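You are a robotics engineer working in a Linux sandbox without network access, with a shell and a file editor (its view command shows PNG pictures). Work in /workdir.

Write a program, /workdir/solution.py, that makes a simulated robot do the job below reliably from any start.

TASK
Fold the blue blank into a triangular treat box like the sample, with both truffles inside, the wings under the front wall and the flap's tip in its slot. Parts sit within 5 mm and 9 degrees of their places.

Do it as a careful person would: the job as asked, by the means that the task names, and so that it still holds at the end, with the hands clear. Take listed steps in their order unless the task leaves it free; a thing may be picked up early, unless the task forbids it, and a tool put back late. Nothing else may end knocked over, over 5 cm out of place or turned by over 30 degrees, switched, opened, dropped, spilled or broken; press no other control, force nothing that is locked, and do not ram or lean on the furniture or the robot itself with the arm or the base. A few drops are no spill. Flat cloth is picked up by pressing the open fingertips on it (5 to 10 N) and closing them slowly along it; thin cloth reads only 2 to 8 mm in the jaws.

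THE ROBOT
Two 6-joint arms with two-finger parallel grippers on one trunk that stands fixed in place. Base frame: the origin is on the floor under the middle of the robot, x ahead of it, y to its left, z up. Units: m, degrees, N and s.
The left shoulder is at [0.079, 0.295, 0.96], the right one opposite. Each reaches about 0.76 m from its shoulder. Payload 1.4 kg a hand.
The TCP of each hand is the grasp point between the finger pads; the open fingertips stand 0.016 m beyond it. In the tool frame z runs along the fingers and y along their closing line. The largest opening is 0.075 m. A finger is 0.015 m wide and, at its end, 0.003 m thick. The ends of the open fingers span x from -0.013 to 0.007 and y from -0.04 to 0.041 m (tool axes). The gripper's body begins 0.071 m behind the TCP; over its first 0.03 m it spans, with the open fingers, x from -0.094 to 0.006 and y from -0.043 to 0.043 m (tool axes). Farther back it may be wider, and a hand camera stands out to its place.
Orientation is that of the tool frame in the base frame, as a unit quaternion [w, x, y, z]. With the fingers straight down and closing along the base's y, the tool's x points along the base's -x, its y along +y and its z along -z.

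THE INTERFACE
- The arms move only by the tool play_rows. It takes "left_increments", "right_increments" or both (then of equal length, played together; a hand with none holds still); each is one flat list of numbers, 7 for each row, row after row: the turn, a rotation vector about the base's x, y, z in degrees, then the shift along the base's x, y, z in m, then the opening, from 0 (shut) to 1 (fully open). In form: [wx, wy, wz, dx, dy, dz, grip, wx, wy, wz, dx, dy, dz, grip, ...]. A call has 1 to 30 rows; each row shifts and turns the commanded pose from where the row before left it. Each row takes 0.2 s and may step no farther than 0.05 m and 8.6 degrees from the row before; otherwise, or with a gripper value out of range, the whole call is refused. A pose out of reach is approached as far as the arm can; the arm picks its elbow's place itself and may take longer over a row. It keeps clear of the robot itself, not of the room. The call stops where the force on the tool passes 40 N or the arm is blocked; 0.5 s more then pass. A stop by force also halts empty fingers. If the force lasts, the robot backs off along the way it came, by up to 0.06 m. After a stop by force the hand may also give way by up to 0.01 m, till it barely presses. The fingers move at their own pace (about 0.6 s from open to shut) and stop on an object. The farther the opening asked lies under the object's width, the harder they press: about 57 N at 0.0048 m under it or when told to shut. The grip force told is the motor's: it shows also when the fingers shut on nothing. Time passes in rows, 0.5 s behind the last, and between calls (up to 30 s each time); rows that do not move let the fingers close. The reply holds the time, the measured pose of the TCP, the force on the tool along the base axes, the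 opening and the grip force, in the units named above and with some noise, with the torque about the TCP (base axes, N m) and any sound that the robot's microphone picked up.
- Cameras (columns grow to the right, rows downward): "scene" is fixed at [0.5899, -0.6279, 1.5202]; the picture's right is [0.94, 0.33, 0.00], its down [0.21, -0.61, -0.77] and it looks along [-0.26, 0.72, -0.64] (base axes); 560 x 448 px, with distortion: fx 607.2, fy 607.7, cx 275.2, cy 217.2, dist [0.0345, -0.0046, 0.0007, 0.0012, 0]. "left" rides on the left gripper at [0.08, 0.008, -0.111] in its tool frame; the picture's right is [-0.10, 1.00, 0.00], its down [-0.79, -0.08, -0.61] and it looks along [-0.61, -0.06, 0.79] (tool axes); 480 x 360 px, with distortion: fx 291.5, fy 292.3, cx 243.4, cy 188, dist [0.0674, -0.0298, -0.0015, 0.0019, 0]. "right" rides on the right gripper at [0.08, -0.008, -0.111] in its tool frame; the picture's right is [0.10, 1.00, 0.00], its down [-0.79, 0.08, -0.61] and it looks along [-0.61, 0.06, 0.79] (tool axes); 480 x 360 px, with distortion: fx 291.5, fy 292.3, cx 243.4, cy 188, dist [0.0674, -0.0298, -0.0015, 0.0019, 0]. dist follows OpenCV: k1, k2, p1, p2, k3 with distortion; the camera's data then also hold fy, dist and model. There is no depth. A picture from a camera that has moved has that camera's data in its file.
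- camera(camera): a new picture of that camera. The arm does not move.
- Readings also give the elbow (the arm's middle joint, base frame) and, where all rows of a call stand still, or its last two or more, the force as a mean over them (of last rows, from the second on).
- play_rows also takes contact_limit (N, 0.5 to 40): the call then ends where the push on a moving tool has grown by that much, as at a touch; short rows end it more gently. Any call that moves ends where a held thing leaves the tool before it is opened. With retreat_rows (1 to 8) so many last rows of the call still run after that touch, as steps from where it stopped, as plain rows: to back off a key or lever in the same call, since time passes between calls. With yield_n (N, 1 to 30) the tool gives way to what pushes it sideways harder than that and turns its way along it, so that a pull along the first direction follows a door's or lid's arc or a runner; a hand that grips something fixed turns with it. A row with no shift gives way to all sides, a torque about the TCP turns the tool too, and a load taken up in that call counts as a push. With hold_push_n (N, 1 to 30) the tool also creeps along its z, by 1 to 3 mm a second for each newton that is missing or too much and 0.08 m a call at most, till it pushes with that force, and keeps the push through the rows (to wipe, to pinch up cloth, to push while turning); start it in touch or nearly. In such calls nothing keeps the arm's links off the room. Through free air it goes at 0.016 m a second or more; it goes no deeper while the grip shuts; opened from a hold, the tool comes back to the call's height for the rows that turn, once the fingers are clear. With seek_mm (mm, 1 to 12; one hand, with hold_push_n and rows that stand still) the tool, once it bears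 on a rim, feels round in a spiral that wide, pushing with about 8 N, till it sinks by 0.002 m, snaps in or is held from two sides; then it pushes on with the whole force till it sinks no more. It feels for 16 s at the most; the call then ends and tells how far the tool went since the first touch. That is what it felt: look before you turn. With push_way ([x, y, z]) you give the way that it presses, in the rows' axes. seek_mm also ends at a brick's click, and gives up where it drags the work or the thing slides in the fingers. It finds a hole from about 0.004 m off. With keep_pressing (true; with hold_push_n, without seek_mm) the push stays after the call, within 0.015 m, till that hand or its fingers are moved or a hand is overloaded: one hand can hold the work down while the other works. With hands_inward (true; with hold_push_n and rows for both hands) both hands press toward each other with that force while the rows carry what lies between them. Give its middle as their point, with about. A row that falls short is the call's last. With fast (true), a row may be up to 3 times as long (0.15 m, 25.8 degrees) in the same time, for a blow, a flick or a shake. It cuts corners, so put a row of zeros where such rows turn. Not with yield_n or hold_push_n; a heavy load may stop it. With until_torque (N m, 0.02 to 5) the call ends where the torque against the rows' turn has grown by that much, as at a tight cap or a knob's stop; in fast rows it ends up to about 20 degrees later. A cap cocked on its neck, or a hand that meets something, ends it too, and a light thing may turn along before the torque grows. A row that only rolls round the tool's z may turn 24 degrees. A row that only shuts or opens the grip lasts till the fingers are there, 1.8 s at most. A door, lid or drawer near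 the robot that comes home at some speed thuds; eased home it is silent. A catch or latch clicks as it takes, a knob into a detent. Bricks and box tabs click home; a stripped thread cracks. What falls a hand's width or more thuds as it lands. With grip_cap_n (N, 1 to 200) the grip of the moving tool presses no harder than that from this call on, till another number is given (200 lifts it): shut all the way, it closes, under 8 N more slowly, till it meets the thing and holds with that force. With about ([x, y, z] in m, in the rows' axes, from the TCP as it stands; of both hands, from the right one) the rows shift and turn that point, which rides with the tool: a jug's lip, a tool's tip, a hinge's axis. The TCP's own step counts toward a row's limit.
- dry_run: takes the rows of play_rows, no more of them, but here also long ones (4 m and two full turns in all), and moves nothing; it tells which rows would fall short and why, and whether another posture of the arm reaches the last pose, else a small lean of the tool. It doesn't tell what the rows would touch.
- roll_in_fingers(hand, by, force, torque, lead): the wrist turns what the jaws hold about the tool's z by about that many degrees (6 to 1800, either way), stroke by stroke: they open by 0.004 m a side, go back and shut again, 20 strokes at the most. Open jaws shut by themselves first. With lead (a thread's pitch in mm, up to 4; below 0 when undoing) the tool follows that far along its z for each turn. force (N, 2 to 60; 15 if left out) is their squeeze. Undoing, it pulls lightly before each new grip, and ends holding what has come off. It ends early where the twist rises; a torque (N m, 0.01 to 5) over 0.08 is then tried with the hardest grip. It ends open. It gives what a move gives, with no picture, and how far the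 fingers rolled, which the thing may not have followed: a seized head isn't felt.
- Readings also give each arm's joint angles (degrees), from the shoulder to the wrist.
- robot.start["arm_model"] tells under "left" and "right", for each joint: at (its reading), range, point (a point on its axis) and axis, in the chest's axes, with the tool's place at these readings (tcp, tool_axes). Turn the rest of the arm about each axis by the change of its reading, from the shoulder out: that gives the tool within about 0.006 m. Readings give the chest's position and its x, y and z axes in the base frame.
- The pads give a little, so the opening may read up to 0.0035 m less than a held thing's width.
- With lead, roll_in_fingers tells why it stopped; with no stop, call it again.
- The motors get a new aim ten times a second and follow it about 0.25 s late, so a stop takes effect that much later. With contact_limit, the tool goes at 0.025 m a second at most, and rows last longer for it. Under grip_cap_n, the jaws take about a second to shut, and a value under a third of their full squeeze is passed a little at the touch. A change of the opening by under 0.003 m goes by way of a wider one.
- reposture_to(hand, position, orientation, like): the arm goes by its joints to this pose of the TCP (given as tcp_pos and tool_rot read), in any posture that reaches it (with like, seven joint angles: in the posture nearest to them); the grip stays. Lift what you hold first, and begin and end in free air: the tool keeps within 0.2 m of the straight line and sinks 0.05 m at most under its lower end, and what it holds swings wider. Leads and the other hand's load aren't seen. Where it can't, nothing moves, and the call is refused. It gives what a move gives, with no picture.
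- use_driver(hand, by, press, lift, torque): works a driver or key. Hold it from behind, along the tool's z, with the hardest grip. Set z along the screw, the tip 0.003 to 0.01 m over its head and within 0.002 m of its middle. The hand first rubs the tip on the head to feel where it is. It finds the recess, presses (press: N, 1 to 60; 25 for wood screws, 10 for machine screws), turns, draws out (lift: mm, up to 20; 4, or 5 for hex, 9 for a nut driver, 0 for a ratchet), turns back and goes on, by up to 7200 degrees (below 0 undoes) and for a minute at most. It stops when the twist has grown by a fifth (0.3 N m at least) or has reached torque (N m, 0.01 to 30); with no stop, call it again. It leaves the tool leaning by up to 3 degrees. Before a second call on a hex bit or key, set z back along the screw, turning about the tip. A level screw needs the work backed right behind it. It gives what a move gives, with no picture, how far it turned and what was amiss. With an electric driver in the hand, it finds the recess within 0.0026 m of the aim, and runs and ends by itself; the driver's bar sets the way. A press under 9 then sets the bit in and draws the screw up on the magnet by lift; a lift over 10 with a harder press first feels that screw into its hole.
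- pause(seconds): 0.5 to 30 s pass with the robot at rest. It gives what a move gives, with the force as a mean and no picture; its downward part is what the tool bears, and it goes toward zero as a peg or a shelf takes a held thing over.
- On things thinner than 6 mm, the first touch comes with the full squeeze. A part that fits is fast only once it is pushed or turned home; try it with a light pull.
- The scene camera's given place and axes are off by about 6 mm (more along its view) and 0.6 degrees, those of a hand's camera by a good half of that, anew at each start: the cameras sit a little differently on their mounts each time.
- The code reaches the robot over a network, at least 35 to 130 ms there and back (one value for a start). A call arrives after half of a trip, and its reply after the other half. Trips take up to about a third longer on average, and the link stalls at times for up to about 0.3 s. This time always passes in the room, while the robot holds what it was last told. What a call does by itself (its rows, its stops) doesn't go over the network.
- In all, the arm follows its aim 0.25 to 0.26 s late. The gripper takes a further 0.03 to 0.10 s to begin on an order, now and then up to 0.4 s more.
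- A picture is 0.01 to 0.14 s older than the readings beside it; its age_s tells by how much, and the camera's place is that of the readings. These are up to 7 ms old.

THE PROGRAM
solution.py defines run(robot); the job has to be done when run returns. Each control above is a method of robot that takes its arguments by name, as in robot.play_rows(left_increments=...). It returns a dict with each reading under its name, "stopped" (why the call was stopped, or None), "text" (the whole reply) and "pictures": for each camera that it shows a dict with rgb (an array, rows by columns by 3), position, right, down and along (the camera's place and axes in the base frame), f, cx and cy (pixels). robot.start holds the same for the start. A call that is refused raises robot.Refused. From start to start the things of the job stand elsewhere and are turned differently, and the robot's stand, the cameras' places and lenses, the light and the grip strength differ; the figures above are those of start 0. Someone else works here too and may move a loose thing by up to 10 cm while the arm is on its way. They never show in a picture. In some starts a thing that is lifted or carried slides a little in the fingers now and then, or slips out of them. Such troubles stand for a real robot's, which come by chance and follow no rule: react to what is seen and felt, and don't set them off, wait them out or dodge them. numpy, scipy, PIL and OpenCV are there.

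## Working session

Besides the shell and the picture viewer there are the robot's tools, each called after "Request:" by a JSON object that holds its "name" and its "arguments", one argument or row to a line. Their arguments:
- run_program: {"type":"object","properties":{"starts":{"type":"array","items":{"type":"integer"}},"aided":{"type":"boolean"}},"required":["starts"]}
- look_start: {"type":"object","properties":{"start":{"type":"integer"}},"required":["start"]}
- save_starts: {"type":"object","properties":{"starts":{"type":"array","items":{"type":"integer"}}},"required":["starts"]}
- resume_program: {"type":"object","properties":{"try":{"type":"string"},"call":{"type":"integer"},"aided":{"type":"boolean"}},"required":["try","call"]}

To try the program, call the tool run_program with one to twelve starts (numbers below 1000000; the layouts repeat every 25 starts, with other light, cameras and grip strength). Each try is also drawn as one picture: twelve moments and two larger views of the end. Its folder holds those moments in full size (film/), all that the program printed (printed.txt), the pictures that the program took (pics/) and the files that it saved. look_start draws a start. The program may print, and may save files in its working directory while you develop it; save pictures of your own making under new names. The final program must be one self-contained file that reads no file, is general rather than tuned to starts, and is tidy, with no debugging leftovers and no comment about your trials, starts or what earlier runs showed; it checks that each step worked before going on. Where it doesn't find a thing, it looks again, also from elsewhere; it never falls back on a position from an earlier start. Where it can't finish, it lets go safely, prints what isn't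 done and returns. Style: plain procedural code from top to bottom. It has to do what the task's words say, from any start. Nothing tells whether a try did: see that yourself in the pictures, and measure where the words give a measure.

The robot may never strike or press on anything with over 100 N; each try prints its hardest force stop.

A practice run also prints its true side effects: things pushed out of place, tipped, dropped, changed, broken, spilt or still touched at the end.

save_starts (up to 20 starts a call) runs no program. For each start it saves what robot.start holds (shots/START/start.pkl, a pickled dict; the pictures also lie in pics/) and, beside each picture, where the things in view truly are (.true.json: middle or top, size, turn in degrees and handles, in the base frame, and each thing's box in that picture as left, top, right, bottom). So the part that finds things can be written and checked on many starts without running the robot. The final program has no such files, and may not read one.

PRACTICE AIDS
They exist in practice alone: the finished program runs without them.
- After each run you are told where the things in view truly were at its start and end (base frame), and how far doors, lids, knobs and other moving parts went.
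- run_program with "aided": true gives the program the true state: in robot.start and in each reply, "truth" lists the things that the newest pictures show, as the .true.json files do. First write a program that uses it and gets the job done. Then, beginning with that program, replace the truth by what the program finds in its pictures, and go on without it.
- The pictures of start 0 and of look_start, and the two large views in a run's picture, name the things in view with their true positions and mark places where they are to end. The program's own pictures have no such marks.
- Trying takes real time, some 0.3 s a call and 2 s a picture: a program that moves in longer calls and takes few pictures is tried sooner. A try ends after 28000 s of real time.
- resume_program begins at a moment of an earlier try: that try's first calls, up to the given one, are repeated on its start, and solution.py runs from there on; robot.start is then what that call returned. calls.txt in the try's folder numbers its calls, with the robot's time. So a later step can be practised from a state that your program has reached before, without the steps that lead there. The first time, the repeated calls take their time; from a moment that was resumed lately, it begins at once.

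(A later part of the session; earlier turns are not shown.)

```bash
cd /workdir; python3 -c "
import pickle,json,numpy as np,glob
names=set()
for i in range(40):
    s=pickle.load(open(f'shots/{i}/start.pkl','rb'))
    T=json.load(open(f'shots/{i}/pics/000_scene.true.json'))['things']
    for t in T: names.add(t['name'])
    g=lambda n:[t for t in T if t['name']==n]
    b=g('blue box blank')[0]; d=g('truffle dish')[0]
    print(i,b['centre'],b['yaw'],b['size'],'dish',d['centre'],d['yaw'],[t['centre'][:2] for t in g('gold truffle')],'cam',s['pictures']['scene']['position'].round(2),s['left_tcp_pos'],s['chest position'])
print(names)
"
```

```text
0 [0.469, 0.188, 0.751] 14.0 [0.1, 0.07, 0.002] dish [0.441, -0.025, 0.754] -72.0 [[0.432, 0.002], [0.45, -0.053]] cam [ 0.59 -0.63  1.52] [0.3333, 0.2112, 0.9935] [0.0, 0.0001, 0.96]
1 [0.524, 0.085, 0.751] 20.0 [0.1, 0.07, 0.002] dish [0.511, -0.174, 0.754] -111.0 [[0.521, -0.147], [0.518, -0.2]] cam [0.42 0.62 1.36] [0.3091, 0.1305, 0.9596] [0.0, -0.0, 0.9601]Traceback (most recent call last):
  File "<string>", line 9, in <module>
    b=g('blue box blank')[0]; d=g('truffle dish')[0]
                                ~~~~~~~~~~~~~~~~~^^^
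IndexError: list index out of range
```

```bash
cd /workdir; cat > lib_dev.py <<'E'
import pickle,json,numpy as np,glob
def truth(i):
    T=[]
    for c in ['scene','left','right']:
        for t in json.load(open(f'shots/{i}/pics/000_{c}.true.json'))['things']:
            t=dict(t); t.pop('box',None)
            if t not in T: T.append(t)
    return T
def start(i): return pickle.load(open(f'shots/{i}/start.pkl','rb'))
E
python3 -c "
from lib_dev import *
names=set()
for i in range(40):
    s=start(i);T=truth(i)
    for t in T: names.add(t['name'])
    g=lambda n:[t for t in T if t['name']==n]
    b=g('blue box blank')[0]; d=(g('truffle dish')+[dict(centre=0,yaw=0)])[0]
    print(i,b['centre'],b['yaw'],b['size'][:2],'dish',d['centre'],d['yaw'],[t['centre'][:2] for t in g('gold truffle')],'cam',s['pictures']['scene']['position'].round(2),s['chest position'][2])
print(names)
for t in truth(2): print(t)
"
```

```text
0 [0.469, 0.188, 0.751] 14.0 [0.1, 0.07] dish [0.441, -0.025, 0.754] -72.0 [[0.432, 0.002], [0.45, -0.053]] cam [ 0.59 -0.63  1.52] 0.96
1 [0.524, 0.085, 0.751] 20.0 [0.1, 0.07] dish [0.511, -0.174, 0.754] -111.0 [[0.521, -0.147], [0.518, -0.2]] cam [0.42 0.62 1.36] 0.9601
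2 [0.497, 0.161, 0.751] -24.0 [0.1, 0.07] dish 0 0 [[0.423, -0.058], [0.436, -0.099]] cam [0.71 0.76 1.38] 0.9599
3 [0.49, 0.089, 0.751] 5.0 [0.1, 0.07] dish [0.427, -0.179, 0.754] -84.0 [[0.424, -0.15], [0.43, -0.208]] cam [0.9  0.3  1.65] 0.9599
4 [0.534, 0.086, 0.751] 8.0 [0.1, 0.07] dish 0 0 [[0.479, -0.157], [0.48, -0.214]] cam [ 0.4  -0.76  1.59] 0.9599
5 [0.482, 0.144, 0.751] 26.0 [0.1, 0.07] dish [0.497, -0.127, 0.754] -72.0 [[0.488, -0.099], [0.505, -0.145]] cam [0.66 0.52 1.49] 0.96
6 [0.539, 0.097, 0.751] -16.0 [0.1, 0.07] dish [0.49, -0.123, 0.754] -87.0 [[0.489, -0.094], [0.492, -0.152]] cam [0.95 0.45 1.3 ] 0.96
7 [0.49, 0.087, 0.751] 3.0 [0.1, 0.07] dish [0.405, -0.152, 0.754] -84.0 [[0.416, -0.135], [0.408, -0.181]] cam [0.8  0.52 1.34] 0.96
8 [0.545, 0.135, 0.751] 24.0 [0.1, 0.07] dish [0.454, -0.13, 0.754] -109.0 [[0.463, -0.103], [0.444, -0.158]] cam [ 0.54 -0.73  1.49] 0.9599
9 [0.522, 0.007, 0.751] 32.0 [0.1, 0.07] dish [0.52, -0.238, 0.754] -79.0 [[0.514, -0.209], [0.53, -0.276]] cam [0.57 0.51 1.68] 0.9601
10 [0.473, 0.157, 0.751] 18.0 [0.1, 0.07] dish [0.513, -0.081, 0.754] -90.0 [[0.514, -0.052], [0.505, -0.096]] cam [ 0.73 -0.69  1.42] 0.9601
11 [0.51, 0.149, 0.751] 18.0 [0.1, 0.07] dish 0 0 [[0.486, -0.022], [0.437, -0.085]] cam [0.98 0.06 1.65] 0.96
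12 [0.557, 0.214, 0.751] 14.0 [0.1, 0.07] dish 0 0 [[0.557, -0.045], [0.53, -0.094]] cam [1.   0.34 1.7 ] 0.9601
13 [0.461, 0.222, 0.751] 30.0 [0.1, 0.07] dish [0.484, -0.016, 0.754] -92.0 [[0.485, 0.013], [0.483, -0.045]] cam [0.93 0.43 1.47] 0.96
14 [0.488, 0.209, 0.751] 36.0 [0.1, 0.07] dish [0.459, -0.017, 0.754] -106.0 [[0.467, 0.011], [0.451, -0.045]] cam [0.63 0.61 1.47] 0.9598
15 [0.554, 0.16, 0.751] 37.0 [0.1, 0.07] dish [0.526, -0.131, 0.754] -104.0 [[0.533, -0.103], [0.52, -0.159]] cam [ 0.96 -0.24  1.63] 0.9599
16 [0.501, 0.081, 0.751] 1.0 [0.1, 0.07] dish [0.449, -0.13, 0.754] -98.0 [[0.47, -0.118], [0.445, -0.159]] cam [ 1.08 -0.01  1.36] 0.96
17 [0.421, 0.11, 0.751] 6.0 [0.1, 0.07] dish [0.42, -0.185, 0.754] -85.0 [[0.416, -0.143], [0.423, -0.214]] cam [ 0.86 -0.42  1.54] 0.9599
18 [0.523, 0.042, 0.751] 5.0 [0.1, 0.07] dish [0.506, -0.25, 0.754] -109.0 [[0.515, -0.201], [0.496, -0.293]] cam [ 0.51 -0.65  1.7 ] 0.96
19 [0.496, 0.051, 0.751] -17.0 [0.1, 0.07] dish [0.513, -0.184, 0.754] -83.0 [[0.51, -0.156], [0.505, -0.204]] cam [ 0.5  -0.64  1.3 ] 0.96
20 [0.555, 0.146, 0.751] 6.0 [0.1, 0.07] dish [0.471, -0.119, 0.754] -86.0 [[0.469, -0.09], [0.473, -0.148]] cam [ 0.91 -0.45  1.29] 0.9601
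21 [0.474, 0.194, 0.751] 12.0 [0.1, 0.07] dish 0 0 [[0.445, -0.05], [0.449, -0.126]] cam [0.32 0.62 1.64] 0.9599
22 [0.48, 0.201, 0.751] -25.0 [0.1, 0.07] dish [0.493, -0.07, 0.754] -109.0 [[0.503, -0.043], [0.506, -0.092]] cam [ 1.   -0.53  1.38] 0.9601
23 [0.483, 0.168, 0.751] 17.0 [0.1, 0.07] dish 0 0 [[0.516, -0.05], [0.498, -0.12]] cam [1.15 0.06 1.51] 0.96
24 [0.493, 0.107, 0.751] 4.0 [0.1, 0.07] dish 0 0 [[0.501, -0.094], [0.482, -0.149]] cam [ 0.94 -0.47  1.56] 0.96
25 [0.469, 0.188, 0.751] 14.0 [0.1, 0.07] dish [0.441, -0.025, 0.754] -72.0 [[0.432, 0.002], [0.45, -0.053]] cam [0.99 0.09 1.53] 0.9601
26 [0.524, 0.085, 0.751] 20.0 [0.1, 0.07] dish [0.511, -0.174, 0.754] -111.0 [[0.521, -0.147], [0.518, -0.2]] cam [0.15 0.48 1.67] 0.9601
27 [0.497, 0.161, 0.751] -24.0 [0.1, 0.07] dish [0.431, -0.071, 0.754] -81.0 [[0.423, -0.058], [0.436, -0.099]] cam [ 0.75 -0.69  1.45] 0.96
28 [0.49, 0.089, 0.751] 5.0 [0.1, 0.07] dish [0.427, -0.179, 0.754] -84.0 [[0.424, -0.15], [0.43, -0.208]] cam [ 0.64 -0.69  1.53] 0.9598
29 [0.534, 0.086, 0.751] 8.0 [0.1, 0.07] dish [0.468, -0.172, 0.754] -85.0 [[0.479, -0.157], [0.48, -0.214]] cam [0.96 0.6  1.41] 0.96
30 [0.482, 0.144, 0.751] 26.0 [0.1, 0.07] dish [0.497, -0.127, 0.754] -72.0 [[0.488, -0.099], [0.505, -0.145]] cam [ 1.07 -0.21  1.48] 0.9599
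31 [0.539, 0.097, 0.751] -16.0 [0.1, 0.07] dish [0.49, -0.123, 0.754] -87.0 [[0.489, -0.094], [0.492, -0.152]] cam [ 0.21 -0.55  1.63] 0.9598
32 [0.49, 0.087, 0.751] 3.0 [0.1, 0.07] dish [0.405, -0.152, 0.754] -84.0 [[0.416, -0.135], [0.408, -0.181]] cam [0.65 0.79 1.37] 0.96
33 [0.545, 0.135, 0.751] 24.0 [0.1, 0.07] dish [0.454, -0.13, 0.754] -109.0 [[0.463, -0.103], [0.444, -0.158]] cam [ 0.97 -0.54  1.41] 0.9601
34 [0.522, 0.007, 0.751] 32.0 [0.1, 0.07] dish [0.52, -0.238, 0.754] -79.0 [[0.514, -0.209], [0.53, -0.276]] cam [ 0.69 -0.6   1.39] 0.9602
35 [0.473, 0.157, 0.751] 18.0 [0.1, 0.07] dish 0 0 [[0.514, -0.052], [0.505, -0.096]] cam [ 0.56 -0.73  1.47] 0.9601
36 [0.51, 0.149, 0.751] 18.0 [0.1, 0.07] dish 0 0 [[0.486, -0.022], [0.437, -0.085]] cam [0.35 0.64 1.62] 0.9598
37 [0.557, 0.214, 0.751] 14.0 [0.1, 0.07] dish 0 0 [[0.557, -0.045], [0.53, -0.094]] cam [ 0.56 -0.73  1.5 ] 0.96
38 [0.461, 0.222, 0.751] 30.0 [0.1, 0.07] dish [0.484, -0.016, 0.754] -92.0 [[0.485, 0.013], [0.483, -0.045]] cam [ 0.43 -0.6   1.58] 0.9602
39 [0.488, 0.209, 0.751] 36.0 [0.1, 0.07] dish 0 0 [[0.467, 0.011], [0.451, -0.045]] cam [1.06 0.38 1.51] 0.9601
{'blue box blank right wing', 'right side of the mint box', 'finished sample box', 'truffle dish', 'ruler', 'base of the mint box', 'blue box blank front', 'strip of glue dots on the roll', 'long blue card offcut', 'kitchen scale tare button', 'blue box blank tip', 'front of the mint box', 'blue box blank back', 'blue box blank left end', 'blue box blank left wing', 'blue box blank right end', 'blue box blank', 'blue box blank flap', 'gold truffle', 'kitchen scale', 'roll of mini glue dots'}
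{'name': 'blue box blank', 'centre': [0.497, 0.161, 0.751], 'size': [0.1, 0.07, 0.002], 'yaw': -24.0, 'tilt': 0, 'foot_top_z': [0.75, 0.751]}
{'name': 'gold truffle', 'centre': [0.423, -0.058, 0.764], 'size': [0.025, 0.025, 0.02], 'yaw': -75.0, 'tilt': 0, 'foot_top_z': [0.754, 0.773]}
{'name': 'gold truffle', 'centre': [0.436, -0.099, 0.764], 'size': [0.025, 0.025, 0.02], 'yaw': -81.0, 'tilt': 0, 'foot_top_z': [0.754, 0.773]}
{'name': 'ruler', 'centre': [0.42, -0.48, 0.751], 'size': [0.21, 0.034, 0.003], 'yaw': -10.0, 'tilt': 0, 'foot_top_z': [0.75, 0.753]}
{'name': 'finished sample box', 'centre': [0.509, 0.51, 0.782], 'size': [0.1, 0.072, 0.064], 'yaw': -70.0, 'tilt': 0, 'foot_top_z': [0.75, 0.813]}
{'name': 'kitchen scale tare button', 'centre': [0.604, -0.515, 0.769], 'handles': [[0.604, -0.515, 0.771]], 'moves': 'slides', 'axis': [0.0, 0.0, -1.0], 'now': -0.0, 'shut_open': [0.0, 0.002]}
{'name': 'blue box blank left end', 'centre': [0.434, 0.189, 0.751], 'moves': 'turns', 'axis': [0.41, 0.91, 0.0], 'pivot': [0.452, 0.182, 0.751], 'now': 0.0, 'shut_open': [90.0, 0.0]}
{'name': 'blue box blank left wing', 'centre': [0.411, 0.171, 0.751], 'handles': [[0.41, 0.166, 0.751]], 'moves': 'turns', 'axis': [-0.59, 0.81, 0.0], 'pivot': [0.418, 0.179, 0.751], 'now': 0.0, 'shut_open': [90.0, 0.0]}
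{'name': 'blue box blank tip', 'centre': [0.561, 0.303, 0.751], 'moves': 'turns', 'axis': [0.91, -0.41, 0.0], 'pivot': [0.559, 0.299, 0.751], 'now': 0.0, 'shut_open': [90.0, 0.0]}
{'name': 'blue box blank flap', 'centre': [0.548, 0.274, 0.751], 'moves': 'turns', 'axis': [0.91, -0.41, 0.0], 'pivot': [0.541, 0.259, 0.751], 'now': 0.0, 'shut_open': [120.0, 0.0]}
{'name': 'long blue card offcut', 'centre': [0.611, 0.471, 0.75], 'corners': [[0.636, 0.456, 0.75], [0.585, 0.523, 0.75], [0.585, 0.523, 0.75], [0.61, 0.433, 0.75]], 'top_z': 0.75, 'own_corners': [[0.585, 0.523, 0.75], [0.61, 0.433, 0.75], [0.636, 0.456, 0.75], [0.636, 0.456, 0.75]], 'lies_open': 1.0}
{'name': 'blue box blank back', 'centre': [0.526, 0.226, 0.751], 'moves': 'turns', 'axis': [0.91, -0.41, 0.0], 'pivot': [0.511, 0.193, 0.751], 'now': 0.0, 'shut_open': [120.0, 0.0]}
```

```bash
cd /workdir; cat > geo.py <<'E'
from lib_dev import *
from collections import defaultdict
D=defaultdict(list)
for i in range(25):
    T=truth(i)+truth(i+25) if i<15 else truth(i)
    g=lambda n:[t for t in T if t['name']==n]
    b=g('blue box blank')[0]
    P=[t for t in T if t['name'].startswith('blue box blank ')]
    # yaw from all axes
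    ys=[]
    for t in P:
        if t['name'].split()[-1] in('back','flap','tip'): ys.append(np.arctan2(t['axis'][1],t['axis'][0]))
    y=np.mean(ys)
    tp=g('blue box blank tip')
    if tp:
        d=np.array(tp[0]['centre'])-b['centre']; y=np.arctan2(d[1],d[0])-np.pi/2
    R=np.array([[np.cos(y),np.sin(y),0],[-np.sin(y),np.cos(y),0],[0,0,1]])
    for t in P:
        for k in ['centre','pivot','handles']:
            if k in t: D[t['name'][15:],k].append(R@(np.array(t[k]).reshape(-1)[:3]-b['centre'])*1000)
        D[t['name'][15:],'axis'].append(R@t['axis'])
for k in sorted(D): print(k,np.mean(D[k],0).round(2),np.std(D[k],0).round(2),len(D[k]))
for i in range(25):
    T=truth(i)+(truth(i+25) if i<15 else [])
    print(i,[(t['centre'][:2],t['yaw']) for t in T if t['name']=='finished sample box'][:1],[(t['centre'][:2]) for t in T if t['name']=='base of the mint box'][:1],[(t['centre'][:2]) for t in T if t['name']=='ruler'][:1])
E
python3 geo.py
```

```text
('back', 'axis') [1. 0. 0.] [0. 0. 0.] 38
('back', 'centre') [7.000e-02 7.125e+01 0.000e+00] [0.33 0.26 0.  ] 38
('back', 'pivot') [-0.09 35.04  0.  ] [0.37 0.25 0.  ] 38
('flap', 'axis') [1. 0. 0.] [0. 0. 0.] 40
('flap', 'centre') [1.0000e-02 1.2429e+02 0.0000e+00] [0.44 0.31 0.  ] 40
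('flap', 'pivot') [6.0000e-02 1.0715e+02 0.0000e+00] [0.41 0.3  0.  ] 40
('front', 'axis') [-1.  0.  0.] [0. 0. 0.] 23
('front', 'centre') [  0.13 -69.02   0.  ] [0.57 0.28 0.  ] 23
('front', 'handles') [-16.68 -94.42   0.  ] [0.57 0.35 0.  ] 23
('front', 'pivot') [  0.06 -34.92   0.  ] [0.51 0.37 0.  ] 23
('left end', 'axis') [0. 1. 0.] [0. 0. 0.] 28
('left end', 'centre') [-69.2    0.37   0.  ] [0.38 0.42 0.  ] 28
('left end', 'pivot') [-49.97   0.48   0.  ] [0.35 0.37 0.  ] 28
('left wing', 'axis') [-0.87  0.5   0.  ] [0. 0. 0.] 25
('left wing', 'centre') [-82.35 -26.11   0.  ] [0.43 0.45 0.  ] 25
('left wing', 'handles') [-81.77 -30.74   0.  ] [0.44 0.48 0.  ] 25
('left wing', 'pivot') [-79.21 -15.86   0.  ] [0.42 0.36 0.  ] 25
('right end', 'axis') [-0. -1.  0.] [0. 0. 0.] 22
('right end', 'centre') [69.42  0.59  0.  ] [0.38 0.29 0.  ] 22
('right end', 'pivot') [49.92  0.46  0.  ] [0.31 0.4  0.  ] 22
('right wing', 'axis') [-0.87 -0.5   0.  ] [0. 0. 0.] 22
('right wing', 'centre') [ 82.3  -26.07   0.  ] [0.52 0.23 0.  ] 22
('right wing', 'handles') [ 81.91 -30.54   0.  ] [0.58 0.32 0.  ] 22
('right wing', 'pivot') [ 79.1  -15.86   0.  ] [0.37 0.43 0.  ] 22
('tip', 'axis') [1. 0. 0.] [0. 0. 0.] 38
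('tip', 'centre') [2.0000e-02 1.5561e+02 0.0000e+00] [0.09 0.4  0.  ] 38
('tip', 'pivot') [2.0000e-02 1.5137e+02 0.0000e+00] [0.41 0.36 0.  ] 38
0 [] [[0.673, 0.243]] [[0.42, -0.43]]
1 [([0.576, 0.419], -93.0)] [] [[0.52, -0.58]]
2 [([0.509, 0.51], -70.0)] [[0.673, 0.193]] [[0.42, -0.48]]
3 [([0.481, 0.365], -120.0)] [] [[0.42, -0.58]]
4 [([0.583, 0.406], -86.0)] [] [[0.47, -0.58]]
5 [([0.533, 0.46], -71.0)] [] [[0.47, -0.53]]
6 [([0.562, 0.46], -88.0)] [[0.723, 0.143]] [[0.47, -0.53]]
7 [([0.511, 0.417], -90.0)] [[0.673, 0.093]] []
8 [([0.493, 0.429], -57.0)] [] [[0.47, -0.53]]
9 [([0.545, 0.324], -102.0)] [] [[0.52, -0.63]]
10 [([0.57, 0.494], -118.0)] [[0.723, 0.193]] [[0.47, -0.48]]
11 [([0.523, 0.482], -105.0)] [] [[0.47, -0.48]]
12 [([0.6, 0.492], -80.0)] [] [[0.52, -0.48]]
13 [([0.53, 0.526], -82.0)] [] [[0.47, -0.43]]
14 [([0.443, 0.552], -94.0)] [[0.673, 0.243]] [[0.42, -0.43]]
15 [([0.586, 0.443], -67.0)] [] [[0.52, -0.53]]
16 [([0.511, 0.407], -74.0)] [] []
17 [([0.474, 0.365], -92.0)] [[0.673, 0.093]] [[0.42, -0.58]]
18 [([0.553, 0.325], -58.0)] [] [[0.47, -0.63]]
19 [([0.491, 0.404], -68.0)] [] []
20 [([0.584, 0.413], -90.0)] [[0.723, 0.143]] []
21 [([0.529, 0.477], -110.0)] [] [[0.42, -0.48]]
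22 [] [] [[0.47, -0.48]]
23 [([0.5, 0.495], -111.0)] [] [[0.47, -0.48]]
24 [([0.508, 0.442], -101.0)] [] [[0.47, -0.53]]
```

```bash
cd /workdir; cat > solution.py <<'E'
import numpy as np, pickle, time
from scipy.spatial.transform import Rotation as Rot
def pose(r,h):
    q=r[h+'_tool_rot']; return np.array(r[h+'_tcp_pos']),Rot.from_quat([q[1],q[2],q[3],q[0]])
def run(robot):
    r=robot.start
    log=[r]
    def go(h,p,R,g,frm):
        p0,R0=frm
        w=(R*R0.inv()).as_rotvec(degrees=True); d=np.array(p)-p0
        n=int(max(2,np.ceil(np.linalg.norm(w)/6),np.ceil(np.linalg.norm(d)/0.03)))
        rows=(list(w/n)+list(d/n)+[g])*n
        r=robot.play_rows(**{h+'_increments':[float(x) for x in rows]})
        log.append(r)
        print('goal',np.round(p,4),'got',r[h+'_tcp_pos'],'rot err',(pose(r,h)[1]*R.inv()).as_rotvec(degrees=True).round(1),r['time'],list(r.get('pictures',{})))
        return r
    D=Rot.from_matrix(np.diag([-1.,1,-1]))
    b=[t for t in r['truth'] if t['name']=='blue box blank'][0] if isinstance(r['truth'],list) else None
    print(type(r['truth']))
    c=np.array(b['centre'])
    cur=pose(r,'left')
    tgt=(c+[-0.03,0,0.10],D)
    r=go('left',*tgt,1,cur); cur=tgt
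    print(r['text'])
    log.append(robot.camera(camera='left')); print(log[-1]['text'],list(log[-1]))
    for k in range(3):
        r=go('left',*tgt,1,cur)
    tgt=(c+[-0.03,0,0.04],D); r=go('left',*tgt,0,cur); cur=tgt
    log.append(robot.camera(camera='left'))
    tgt=(c+[0.0,0.0,0.12],Rot.from_euler('z',-90,degrees=True)*D); r=go('left',*tgt,0,cur); cur=tgt
    log.append(robot.camera(camera='left'))
    curR=pose(r,'right')
    tR=(c+[0.0,-0.17,0.12],Rot.from_euler('z',90,degrees=True)*Rot.from_euler('y',-35,degrees=True)*D); r=go('right',*tR,1,curR); curR=tR
    log.append(robot.camera(camera='right'))
    log.append(robot.camera(camera='scene'))
    print(r['text'])
    pickle.dump(log,open('log.pkl','wb'))
E
```

```text
(no output)
```

Request:
{"name": "run_program", "arguments": {
  "starts": [0],
  "aided": true
}}

```text
start 0: the program ran to its end; ended at 14 s after 12 calls; force stops 0; side effects: none; picture: runs/003_start0/film.png
truly, at the start (base frame, m): blue box blank middle [0.469, 0.188, 0.751], turned 14.0 degrees; gold truffle middle [0.432, 0.002, 0.764], turned -72.0 degrees; gold truffle middle [0.45, -0.053, 0.764], turned -72.0 degrees; blue box blank left end middle [0.402, 0.172, 0.751], turned to 0.0 degrees (shut 90.0, open 0.0); blue box blank left wing middle [0.396, 0.143, 0.751], turned to 0.0 degrees (shut 90.0, open 0.0); ruler middle [0.42, -0.43, 0.751], turned -10.0 degrees; blue box blank back middle [0.451, 0.257, 0.751], turned to 0.0 degrees (shut 120.0, open 0.0); blue box blank flap middle [0.438, 0.309, 0.751], turned to 0.0 degrees (shut 120.0, open 0.0); blue box blank tip middle [0.431, 0.339, 0.751], turned to 0.0 degrees (shut 90.0, open 0.0); blue box blank front middle [0.486, 0.121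, 0.751], turned to 0.0 degrees (shut 120.0, open 0.0); blue box blank right end middle [0.536, 0.206, 0.751], turned to 0.0 degrees (shut 90.0, open 0.0); blue box blank right wing middle [0.555, 0.183, 0.751], turned to 0.0 degrees (shut 90.0, open 0.0); truffle dish middle [0.441, -0.025, 0.754], turned -72.0 degrees; kitchen scale tare button middle [0.604, -0.465, 0.769], slid to -0.0 (shut 0.0, open 0.002); base of the mint box middle [0.673, 0.243, 0.774], turned to -0.0 degrees (shut 0.0, open 19.0); right side of the mint box middle [0.677, 0.208, 0.766], turned to 0.0 degrees (shut 0.0, open 19.0)
truly, at the end (base frame, m): blue box blank middle [0.469, 0.188, 0.751], turned 14.0 degrees; gold truffle middle [0.432, 0.002, 0.764], turned -72.0 degrees; gold truffle middle [0.45, -0.053, 0.764], turned -72.0 degrees; blue box blank back middle [0.451, 0.257, 0.751], turned to 0.0 degrees (shut 120.0, open 0.0); truffle dish middle [0.441, -0.025, 0.754], turned -72.0 degrees; blue box blank right end middle [0.536, 0.206, 0.751], turned to 0.0 degrees (shut 90.0, open 0.0); blue box blank left end middle [0.402, 0.172, 0.751], turned to 0.0 degrees (shut 90.0, open 0.0); blue box blank front middle [0.486, 0.121, 0.751], turned to 0.0 degrees (shut 120.0, open 0.0); blue box blank right wing middle [0.555, 0.183, 0.751], turned to 0.0 degrees (shut 90.0, open 0.0); blue box blank left wing middle [0.396, 0.143, 0.751], turned to 0.0 degrees (shut 90.0, open 0.0); blue box blank flap middle [0.438, 0.309, 0.751], turned to 0.0 degrees (shut 120.0, open 0.0); base of the mint box middle [0.673, 0.243, 0.774], turned to -0.0 degrees (shut 0.0, open 19.0); right side of the mint box middle [0.677, 0.208, 0.766], turned to 0.0 degrees (shut 0.0, open 19.0); front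 of the mint box middle [0.696, 0.221, 0.78], turned to -0.0 degrees (shut 0.0, open 19.0); right front gusset of the mint box middle [0.697, 0.195, 0.767], turned to 0.0 degrees (shut 0.0, open -90.0); right back gusset of the mint box middle [0.693, 0.198, 0.75], turned to -0.1 degrees (shut 0.0, open 90.0)
truly, parts that move: blue box blank left end turns from 90 (shut) to 0 (open) degrees: 0 at the start, 0 to 0 on the way, 0 at the end; blue box blank left wing turns from 90 (shut) to 0 (open) degrees: 0 at the start, 0 to 0 on the way, 0 at the end; blue box blank back turns from 120 (shut) to 0 (open) degrees: 0 at the start, 0 to 0 on the way, 0 at the end; blue box blank flap turns from 120 (shut) to 0 (open) degrees: 0 at the start, 0 to 0 on the way, 0 at the end; blue box blank tip turns from 90 (shut) to 0 (open) degrees: 0 at the start, 0 to 0 on the way, 0 at the end; blue box blank front turns from 120 (shut) to 0 (open) degrees: 0 at the start, 0 to 0 on the way, 0 at the end; blue box blank right end turns from 90 (shut) to 0 (open) degrees: 0 at the start, 0 to 0 on the way, 0 at the end; blue box blank right wing turns from 90 (shut) to 0 (open) degrees: 0 at the start, 0 to 0 on the way, 0 at the end
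<class 'list'>
goal [0.439 0.188 0.851] got [0.4305, 0.1877, 0.8535] rot err [-0.3  1.5 -0.2] 1.8 []
time: 1.8
left_tcp_pos: [0.4305, 0.1877, 0.8535]
left_tool_rot: [-0.013, 0.002, 1.0, -0.003]
left_ft_force: [-6.1, 0.1, -1.2]
left_torque: [-0.03, 0.09, 0.01]
left_width: 0.075
left_gripper_force: 0.0
left_joint angles: [14.9, 40.7, 0.0, 78.7, 62.0, 89.2, 14.6]
left_elbow: [0.2459, 0.2511, 1.16]
right_tcp_pos: [0.288, -0.4234, 0.9787]
right_tool_rot: [-0.006, 0.005, 1.0, 0.0]
right_ft_force: [-0.6, -0.7, 0.2]
right_torque: [0.0, 0.01, 0.0]
right_width: 0.075
right_gripper_force: 0.0
right_joint angles: [-24.3, 6.4, 0.0, 98.3, 76.0, 90.3, -23.7]
right_elbow: [0.105, -0.3199, 1.2221]
left joints allow a turn about the tool's z of: [140.0, -100.0]
chest position: [0.0, 0.0001, 0.96]
chest axes: [[1.0, 0.0, 0.0], [0.0, 1.0, 0.0], [0.0, 0.0, 1.0]]
taken ['stopped', 'text', 'taken', 'truth', 'pictures']
goal [0.439 0.188 0.851] got [0.4316, 0.1869, 0.8534] rot err [-0.5  1.3 -0.2] 3.0 []
goal [0.439 0.188 0.851] got [0.4317, 0.1869, 0.8534] rot err [-0.5  1.3 -0.2] 4.0 []
goal [0.439 0.188 0.851] got [0.4319, 0.1869, 0.8535] rot err [-0.5  1.3 -0.2] 5.0 []
goal [0.439 0.188 0.791] got [0.4359, 0.186, 0.7988] rot err [-0.3  1.1 -0.2] 6.1 []
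goal [0.469 0.188 0.871] got [0.468, 0.1886, 0.8567] rot err [-0.3  1.1  2.3] 9.8 []
goal [0.469 0.018 0.871] got [0.4717, 0.014, 0.8767] rot err [-0.3 -0.7 -1.9] 14.0 []
time: 14.0
left_tcp_pos: [0.4681, 0.1886, 0.8572]
left_tool_rot: [-0.007, 0.701, 0.713, -0.009]
left_ft_force: [3.3, -0.5, -1.4]
left_torque: [-0.09, -0.01, 0.06]
left_width: 0.0
left_gripper_force: 42.8
left_joint angles: [20.6, 42.0, 0.0, 75.1, 64.0, 89.3, -68.5]
left_elbow: [0.244, 0.2308, 1.156]
right_tcp_pos: [0.4717, 0.014, 0.8767]
right_tool_rot: [0.219, -0.665, 0.685, 0.203]
right_ft_force: [-6.4, -2.9, -1.1]
right_torque: [-0.02, -0.08, -0.07]
right_width: 0.075
right_gripper_force: 0.1
right_joint angles: [32.1, 44.3, 0.0, 69.0, 44.9, 62.1, -50.7]
right_elbow: [0.2331, -0.191, 1.149]
right joints allow a turn about the tool's z of: [170.0, -60.0]
chest position: [0.0, 0.0001, 0.96]
chest axes: [[1.0, 0.0, 0.0], [0.0, 1.0, 0.0], [0.0, 0.0, 1.0]]
```

```bash
cd /workdir; ls -R runs/003_start0 | head -50; cat runs/003_start0/calls.txt; python3 -c "
import cv2,glob,numpy as np
f=sorted(glob.glob('runs/003_start0/pics/*.png'));print(f)
ims=[cv2.resize(cv2.imread(x),(800,600),interpolation=cv2.INTER_CUBIC) for x in f if 'scene' not in x and '000' not in x]
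while len(ims)<4: ims.append(ims[0]*0)
cv2.imwrite('a.png',np.vstack([np.hstack(ims[:2]),np.hstack(ims[2:4])]))"
```

```text
runs/003_start0:
calls.txt
film
film.png
log.pkl
pics
printed.txt
solution.py

runs/003_start0/film:
00_0s.png
01_0s.png
02_5s.png
03_5s.png
04_5s.png
05_14s.png
06_14s.png
07_14s.png
08_14s.png
09_14s.png
10_14s.png
11_14s.png

runs/003_start0/pics:
000_left.json
000_left.png
000_right.json
000_right.png
000_scene.json
000_scene.png
002_left.json
002_left.png
008_left.json
008_left.png
010_left.json
010_left.png
013_right.json
013_right.png
014_scene.json
014_scene.png
1 1.8 s play_rows
2 1.9 s camera
3 3.0 s play_rows
4 4.0 s play_rows
5 5.0 s play_rows
6 6.1 s play_rows
7 6.2 s camera
8 9.8 s play_rows
9 10.0 s camera
10 14.0 s play_rows
11 14.2 s camera
12 14.3 s camera
['runs/003_start0/pics/000_left.png', 'runs/003_start0/pics/000_right.png', 'runs/003_start0/pics/000_scene.png', 'runs/003_start0/pics/002_left.png', 'runs/003_start0/pics/008_left.png', 'runs/003_start0/pics/010_left.png', 'runs/003_start0/pics/013_right.png', 'runs/003_start0/pics/014_scene.png']
```

View /workdir/runs/003_start0/film.png

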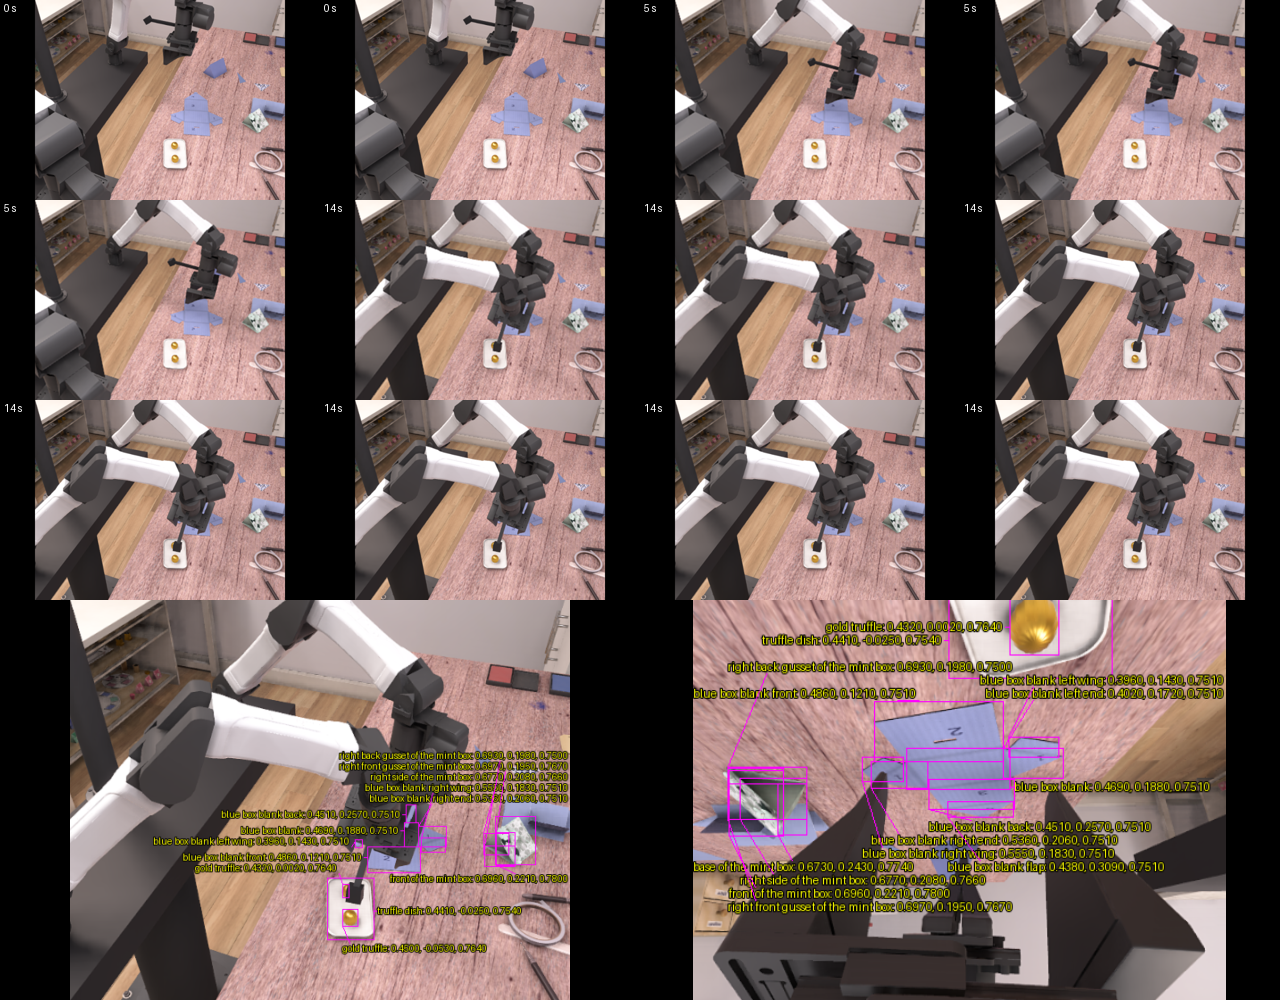

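View /workdir/a.png

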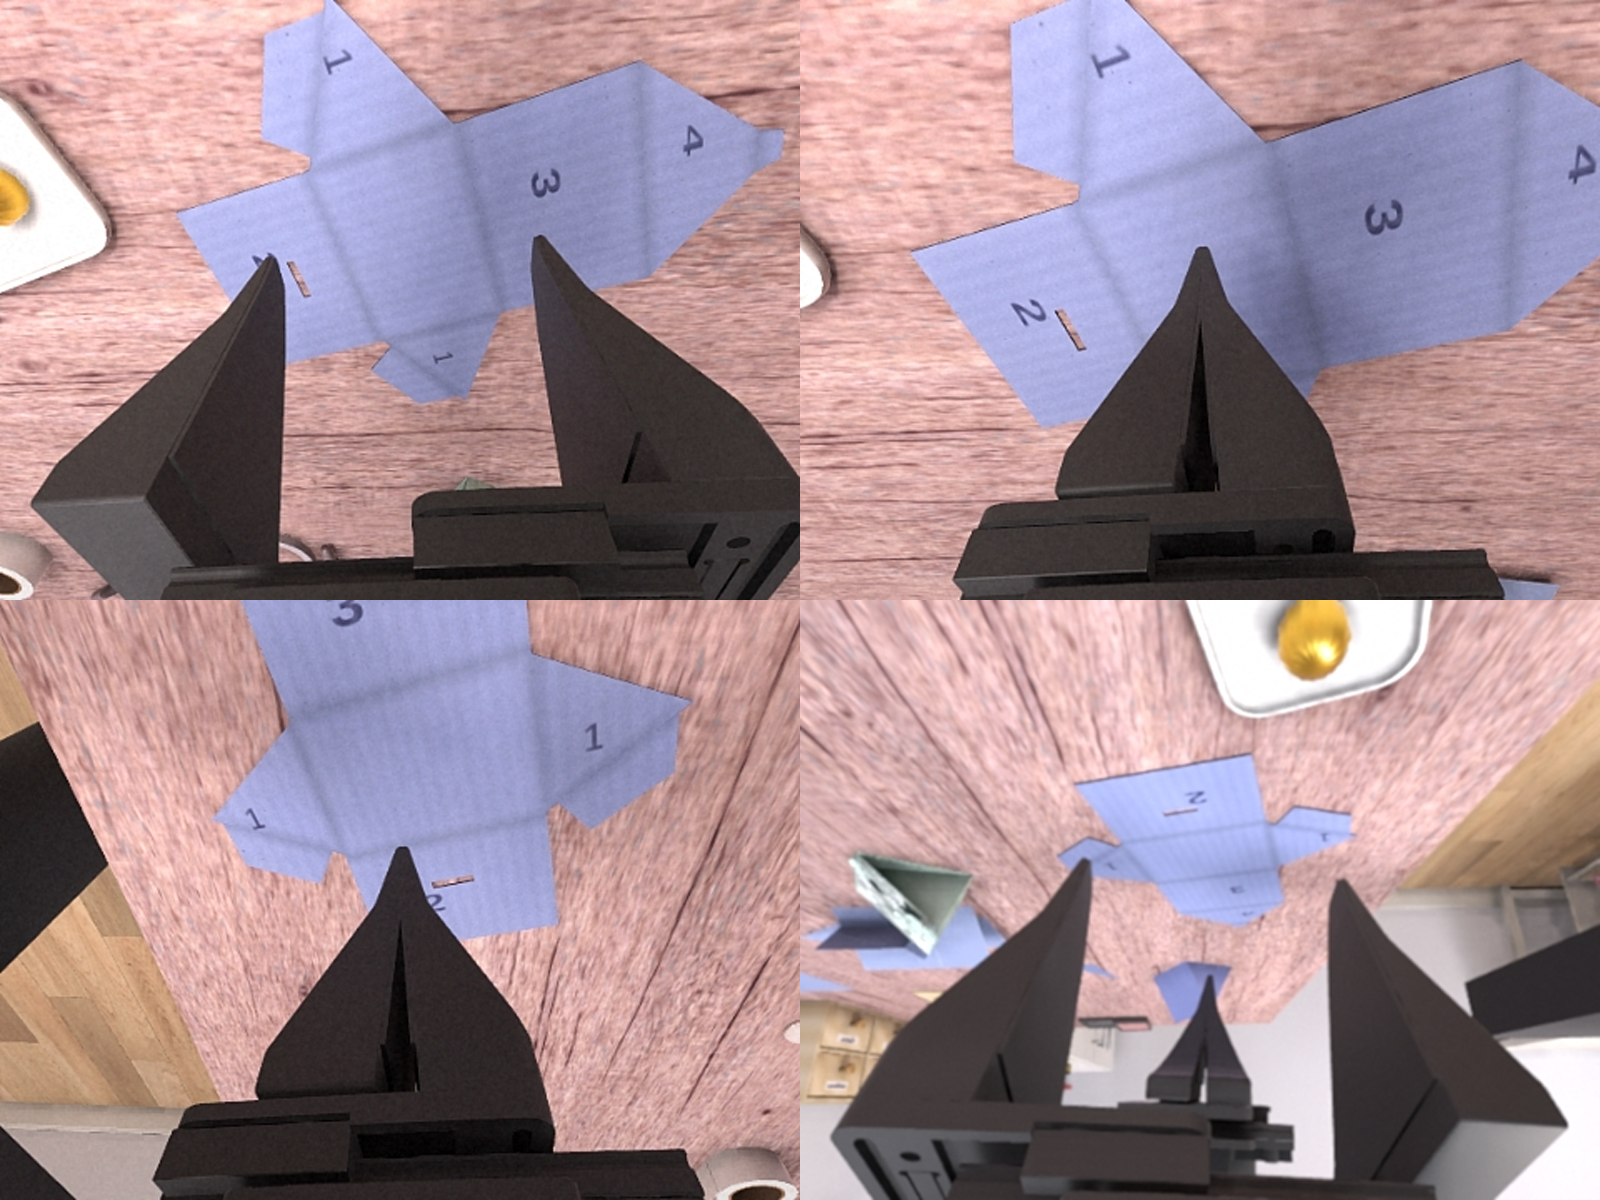

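```bash
cd /workdir; cat > rect.py <<'E'
import pickle,numpy as np,cv2
L=pickle.load(open('runs/003_start0/log.pkl','rb'))
P=[r['pictures']['left'] for r in L if 'left' in r.get('pictures',{})]
def K(p): return np.array([[p['f'],0,p['cx']],[0,p['fy'],p['cy']],[0,0,1]])
p=P[1]
s=480/800
obj=np.array([[-50,-103,0],[-50,35,0],[-50,107.2,0],[50,107.2,0],[50,35,0],[-50,-35,0]],float)
img=(np.array([[177,213],[454,123],[641,60],[652,276],[502,313],[309,172]],float)+.5)*s-.5
ok,rv,tv=cv2.solvePnP(obj,img,K(p),p['dist'])
print(cv2.projectPoints(obj,rv,tv,K(p),p['dist'])[0][:,0]-img)
S=5
u,v=np.meshgrid(np.arange(-120*S,120*S)/S,np.arange(170*S,-110*S,-1)/S)
m=cv2.projectPoints(np.c_[u.ravel(),v.ravel(),0*u.ravel()],rv,tv,K(p),p['dist'])[0].reshape(*u.shape,2).astype(np.float32)
o=cv2.remap(p['rgb'][...,::-1].copy(),m[...,0],m[...,1],cv2.INTER_CUBIC)
for x in range(-120,120,10): cv2.line(o,((x+120)*S,0),((x+120)*S,2000),(0,0,0) if x%50 else (0,0,255),1)
for y in range(-110,170,10): cv2.line(o,(0,(170-y)*S),(2000,(170-y)*S),(0,0,0) if y%50 else (0,0,255),1)
cv2.imwrite('a.png',o)
R=cv2.Rodrigues(rv)[0]; print(-R.T@tv)
E
python3 rect.py
```

```text
[[ 0.46406139 -0.0618689 ]
 [ 1.20852913 -0.12017746]
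 [-0.49731201 -0.13510295]
 [-0.60628698  0.92759308]
 [ 1.37636247 -0.75762311]
 [-1.7508621   0.14506254]]
[[-101.97023191]
 [  41.54510916]
 [ 216.69907648]]
```

View /workdir/a.png

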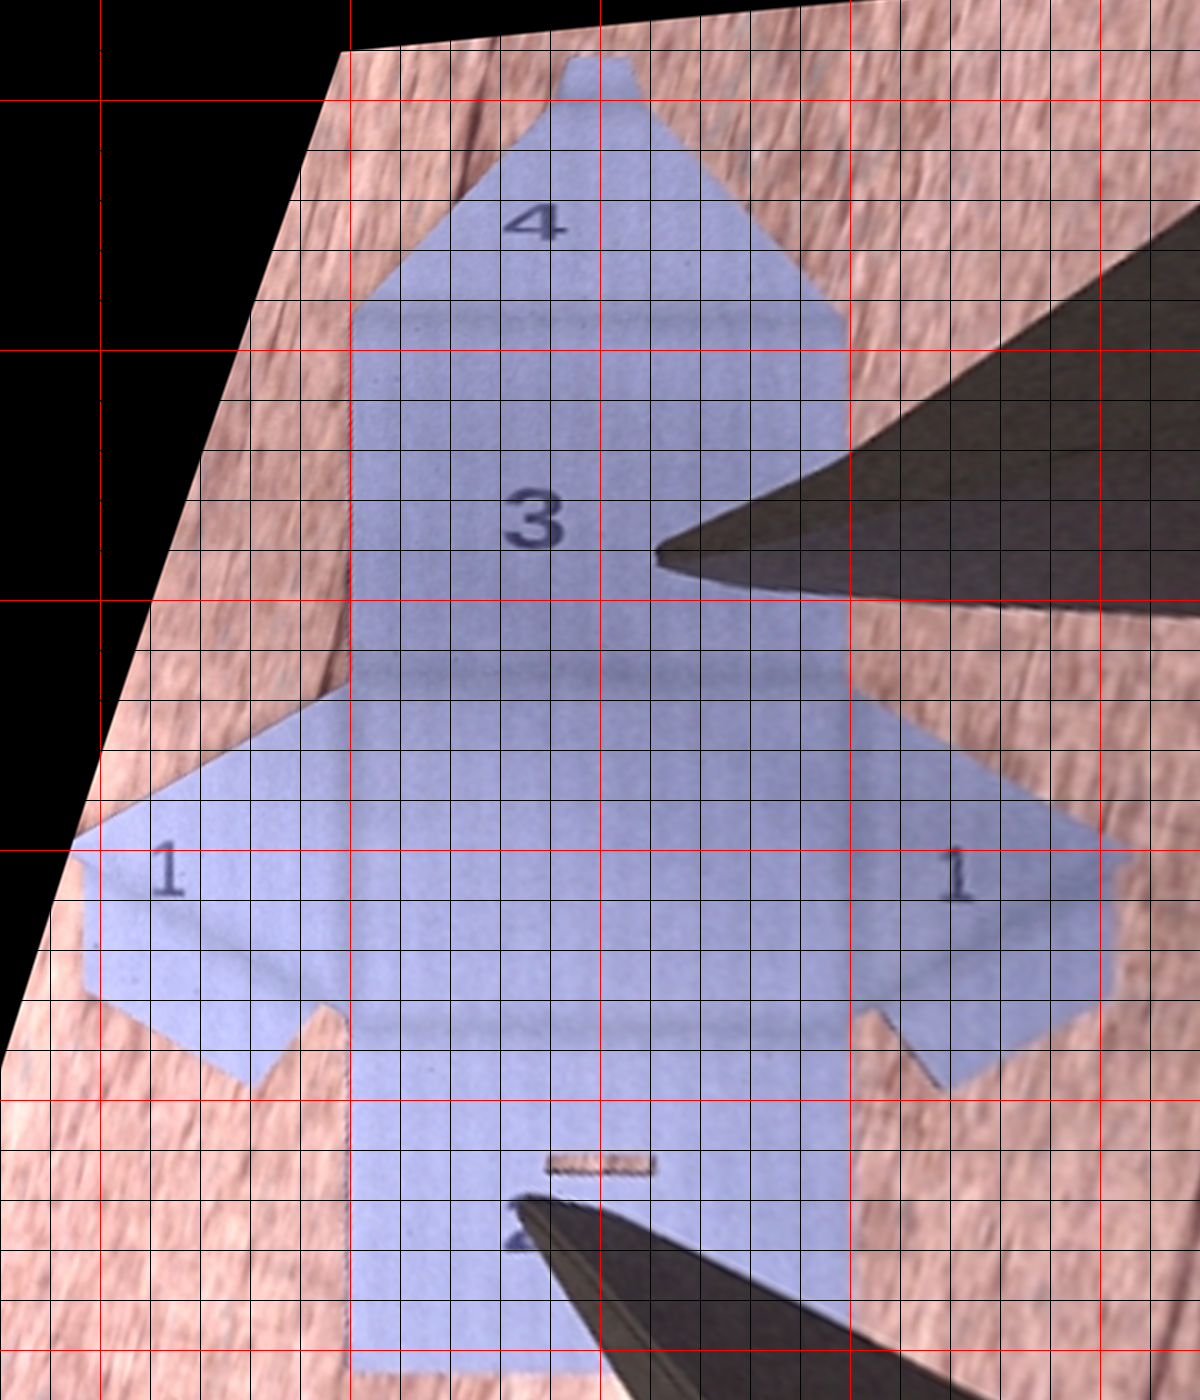

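```bash
cd /workdir; mkdir -p parts; cat > parts/kin.py <<'E'
import numpy as np, pickle, time, cv2
from scipy.spatial.transform import Rotation as Rot
np.set_printoptions(precision=4,suppress=True,linewidth=200)
J6=[0,1,3,4,5,6]
def rot(v): return cv2.Rodrigues(np.asarray(v,float))[0]
def rotvec(R): return Rot.from_matrix(R).as_rotvec()
def frame(R,p):
    T=np.eye(4); T[:3,:3]=R; T[:3,3]=p; return T
def inv(T): return frame(T[:3,:3].T,-T[:3,:3].T@T[:3,3])
def about(axis,point,ang):
    R=rot(np.asarray(axis,float)*ang); return frame(R,point-R@np.asarray(point,float))
def read_pose(r,h):
    q=r[h+'_tool_rot']; return frame(Rot.from_quat([q[1],q[2],q[3],q[0]]).as_matrix(),r[h+'_tcp_pos'])
def read_q(r,h): return np.radians(r[h+'_joint angles'])[J6]
def make_arm(start,h):
    m=start['arm_model'][h]; c=np.array(start['chest position'])
    ax=np.array(m['axis'])[J6]; ax/=np.linalg.norm(ax,axis=1)[:,None]
    U,_,V=np.linalg.svd(np.array(m['tool_axes']).T)
    return dict(at=np.radians(m['at'])[J6],axis=ax,point=np.array(m['point'])[J6]+c,range=np.radians(m['range'])[J6],tool=frame(U@V,np.array(m['tcp'])+c))
def fk(a,q,jac=False):
    T=np.eye(4); W=[];P=[]
    for i in range(6):
        W.append(T[:3,:3]@a['axis'][i]); P.append(T[:3,:3]@a['point'][i]+T[:3,3])
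        T=T@about(a['axis'][i],a['point'][i],q[i]-a['at'][i])
    T=T@a['tool']
    if not jac: return T
    W=np.array(W);P=np.array(P)
    return T,np.vstack([np.cross(W,T[:3,3]-P).T,W.T]),P
def ik(a,T,q):
    q=np.array(q)
    for _ in range(30):
        F,J,_p=fk(a,q,True)
        e=np.r_[T[:3,3]-F[:3,3],rotvec(T[:3,:3]@F[:3,:3].T)]
        if np.abs(e).max()<1e-6: break
        d=np.linalg.solve(J.T@J+1e-6*np.eye(6),J.T@e)
        q+=d*min(1,0.4/np.abs(d).max())
    return q
DOWN=np.diag([-1.,1,-1])
def Rz(d): return rot([0,0,np.radians(d)])
def Ry(d): return rot([0,np.radians(d),0])
def Rx(d): return rot([np.radians(d),0,0])
E
cat parts/kin.py > solution.py; cat >> solution.py <<'E'
def run(robot):
    r=robot.start; log=[dict(r=r)]
    arm={h:make_arm(r,h) for h in('left','right')}
    cmd={h:read_pose(r,h) for h in arm}
    def go(h,T,g=0,n=None,still=0):
        w=np.degrees(rotvec(T[:3,:3]@cmd[h][:3,:3].T)); d=T[:3,3]-cmd[h][:3,3]
        n=n or int(max(2,np.ceil(np.linalg.norm(w)/6),np.ceil(np.linalg.norm(d)/0.03)))
        rows=(list(w/n)+list(d/n)+[g])*n+[0,0,0,0,0,0,g]*still
        r=robot.play_rows(**{h+'_increments':[float(x) for x in rows]})
        cmd[h]=T; log.append(dict(h=h,cmd=T,r=r,n=n))
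        if r['stopped']: print(r['text'])
    def pic(c): log.append(dict(pic=c,r=robot.camera(camera=c)))
    c=np.array([t for t in r['truth'] if t['name']=='blue box blank'][0]['centre'])
    rng=np.random.default_rng(0)
    for h in('left','right'):
        home=cmd[h]
        T0=frame(DOWN,c+[0,0,0.09])
        go(h,T0,1); pic(h)
        q0=ik(arm[h],T0,arm[h]['at'])
        q=q0.copy()
        for d in [1]*5+[-1]*10+[1]*8+[-1]*3:
            q=q+d*np.radians(0.4)
            go(h,fk(arm[h],q),0,n=2)
        pic(h)
        for k in range(10):
            yaw=rng.uniform(-90,30) if h=='left' else rng.uniform(-30,90)
            go(h,frame(Rz(yaw)@Ry(rng.uniform(-30,15))@Rx(rng.uniform(-25,25))@DOWN,c+[rng.uniform(-.04,.04),rng.uniform(-.04,.04),rng.uniform(.06,.1)]),0)
            pic(h)
        go(h,frame(DOWN,c+[0,0,0.12]),0)
        go(h,home,0)
    pickle.dump(log,open('log.pkl','wb'))
E
```

```text
(no output)
```

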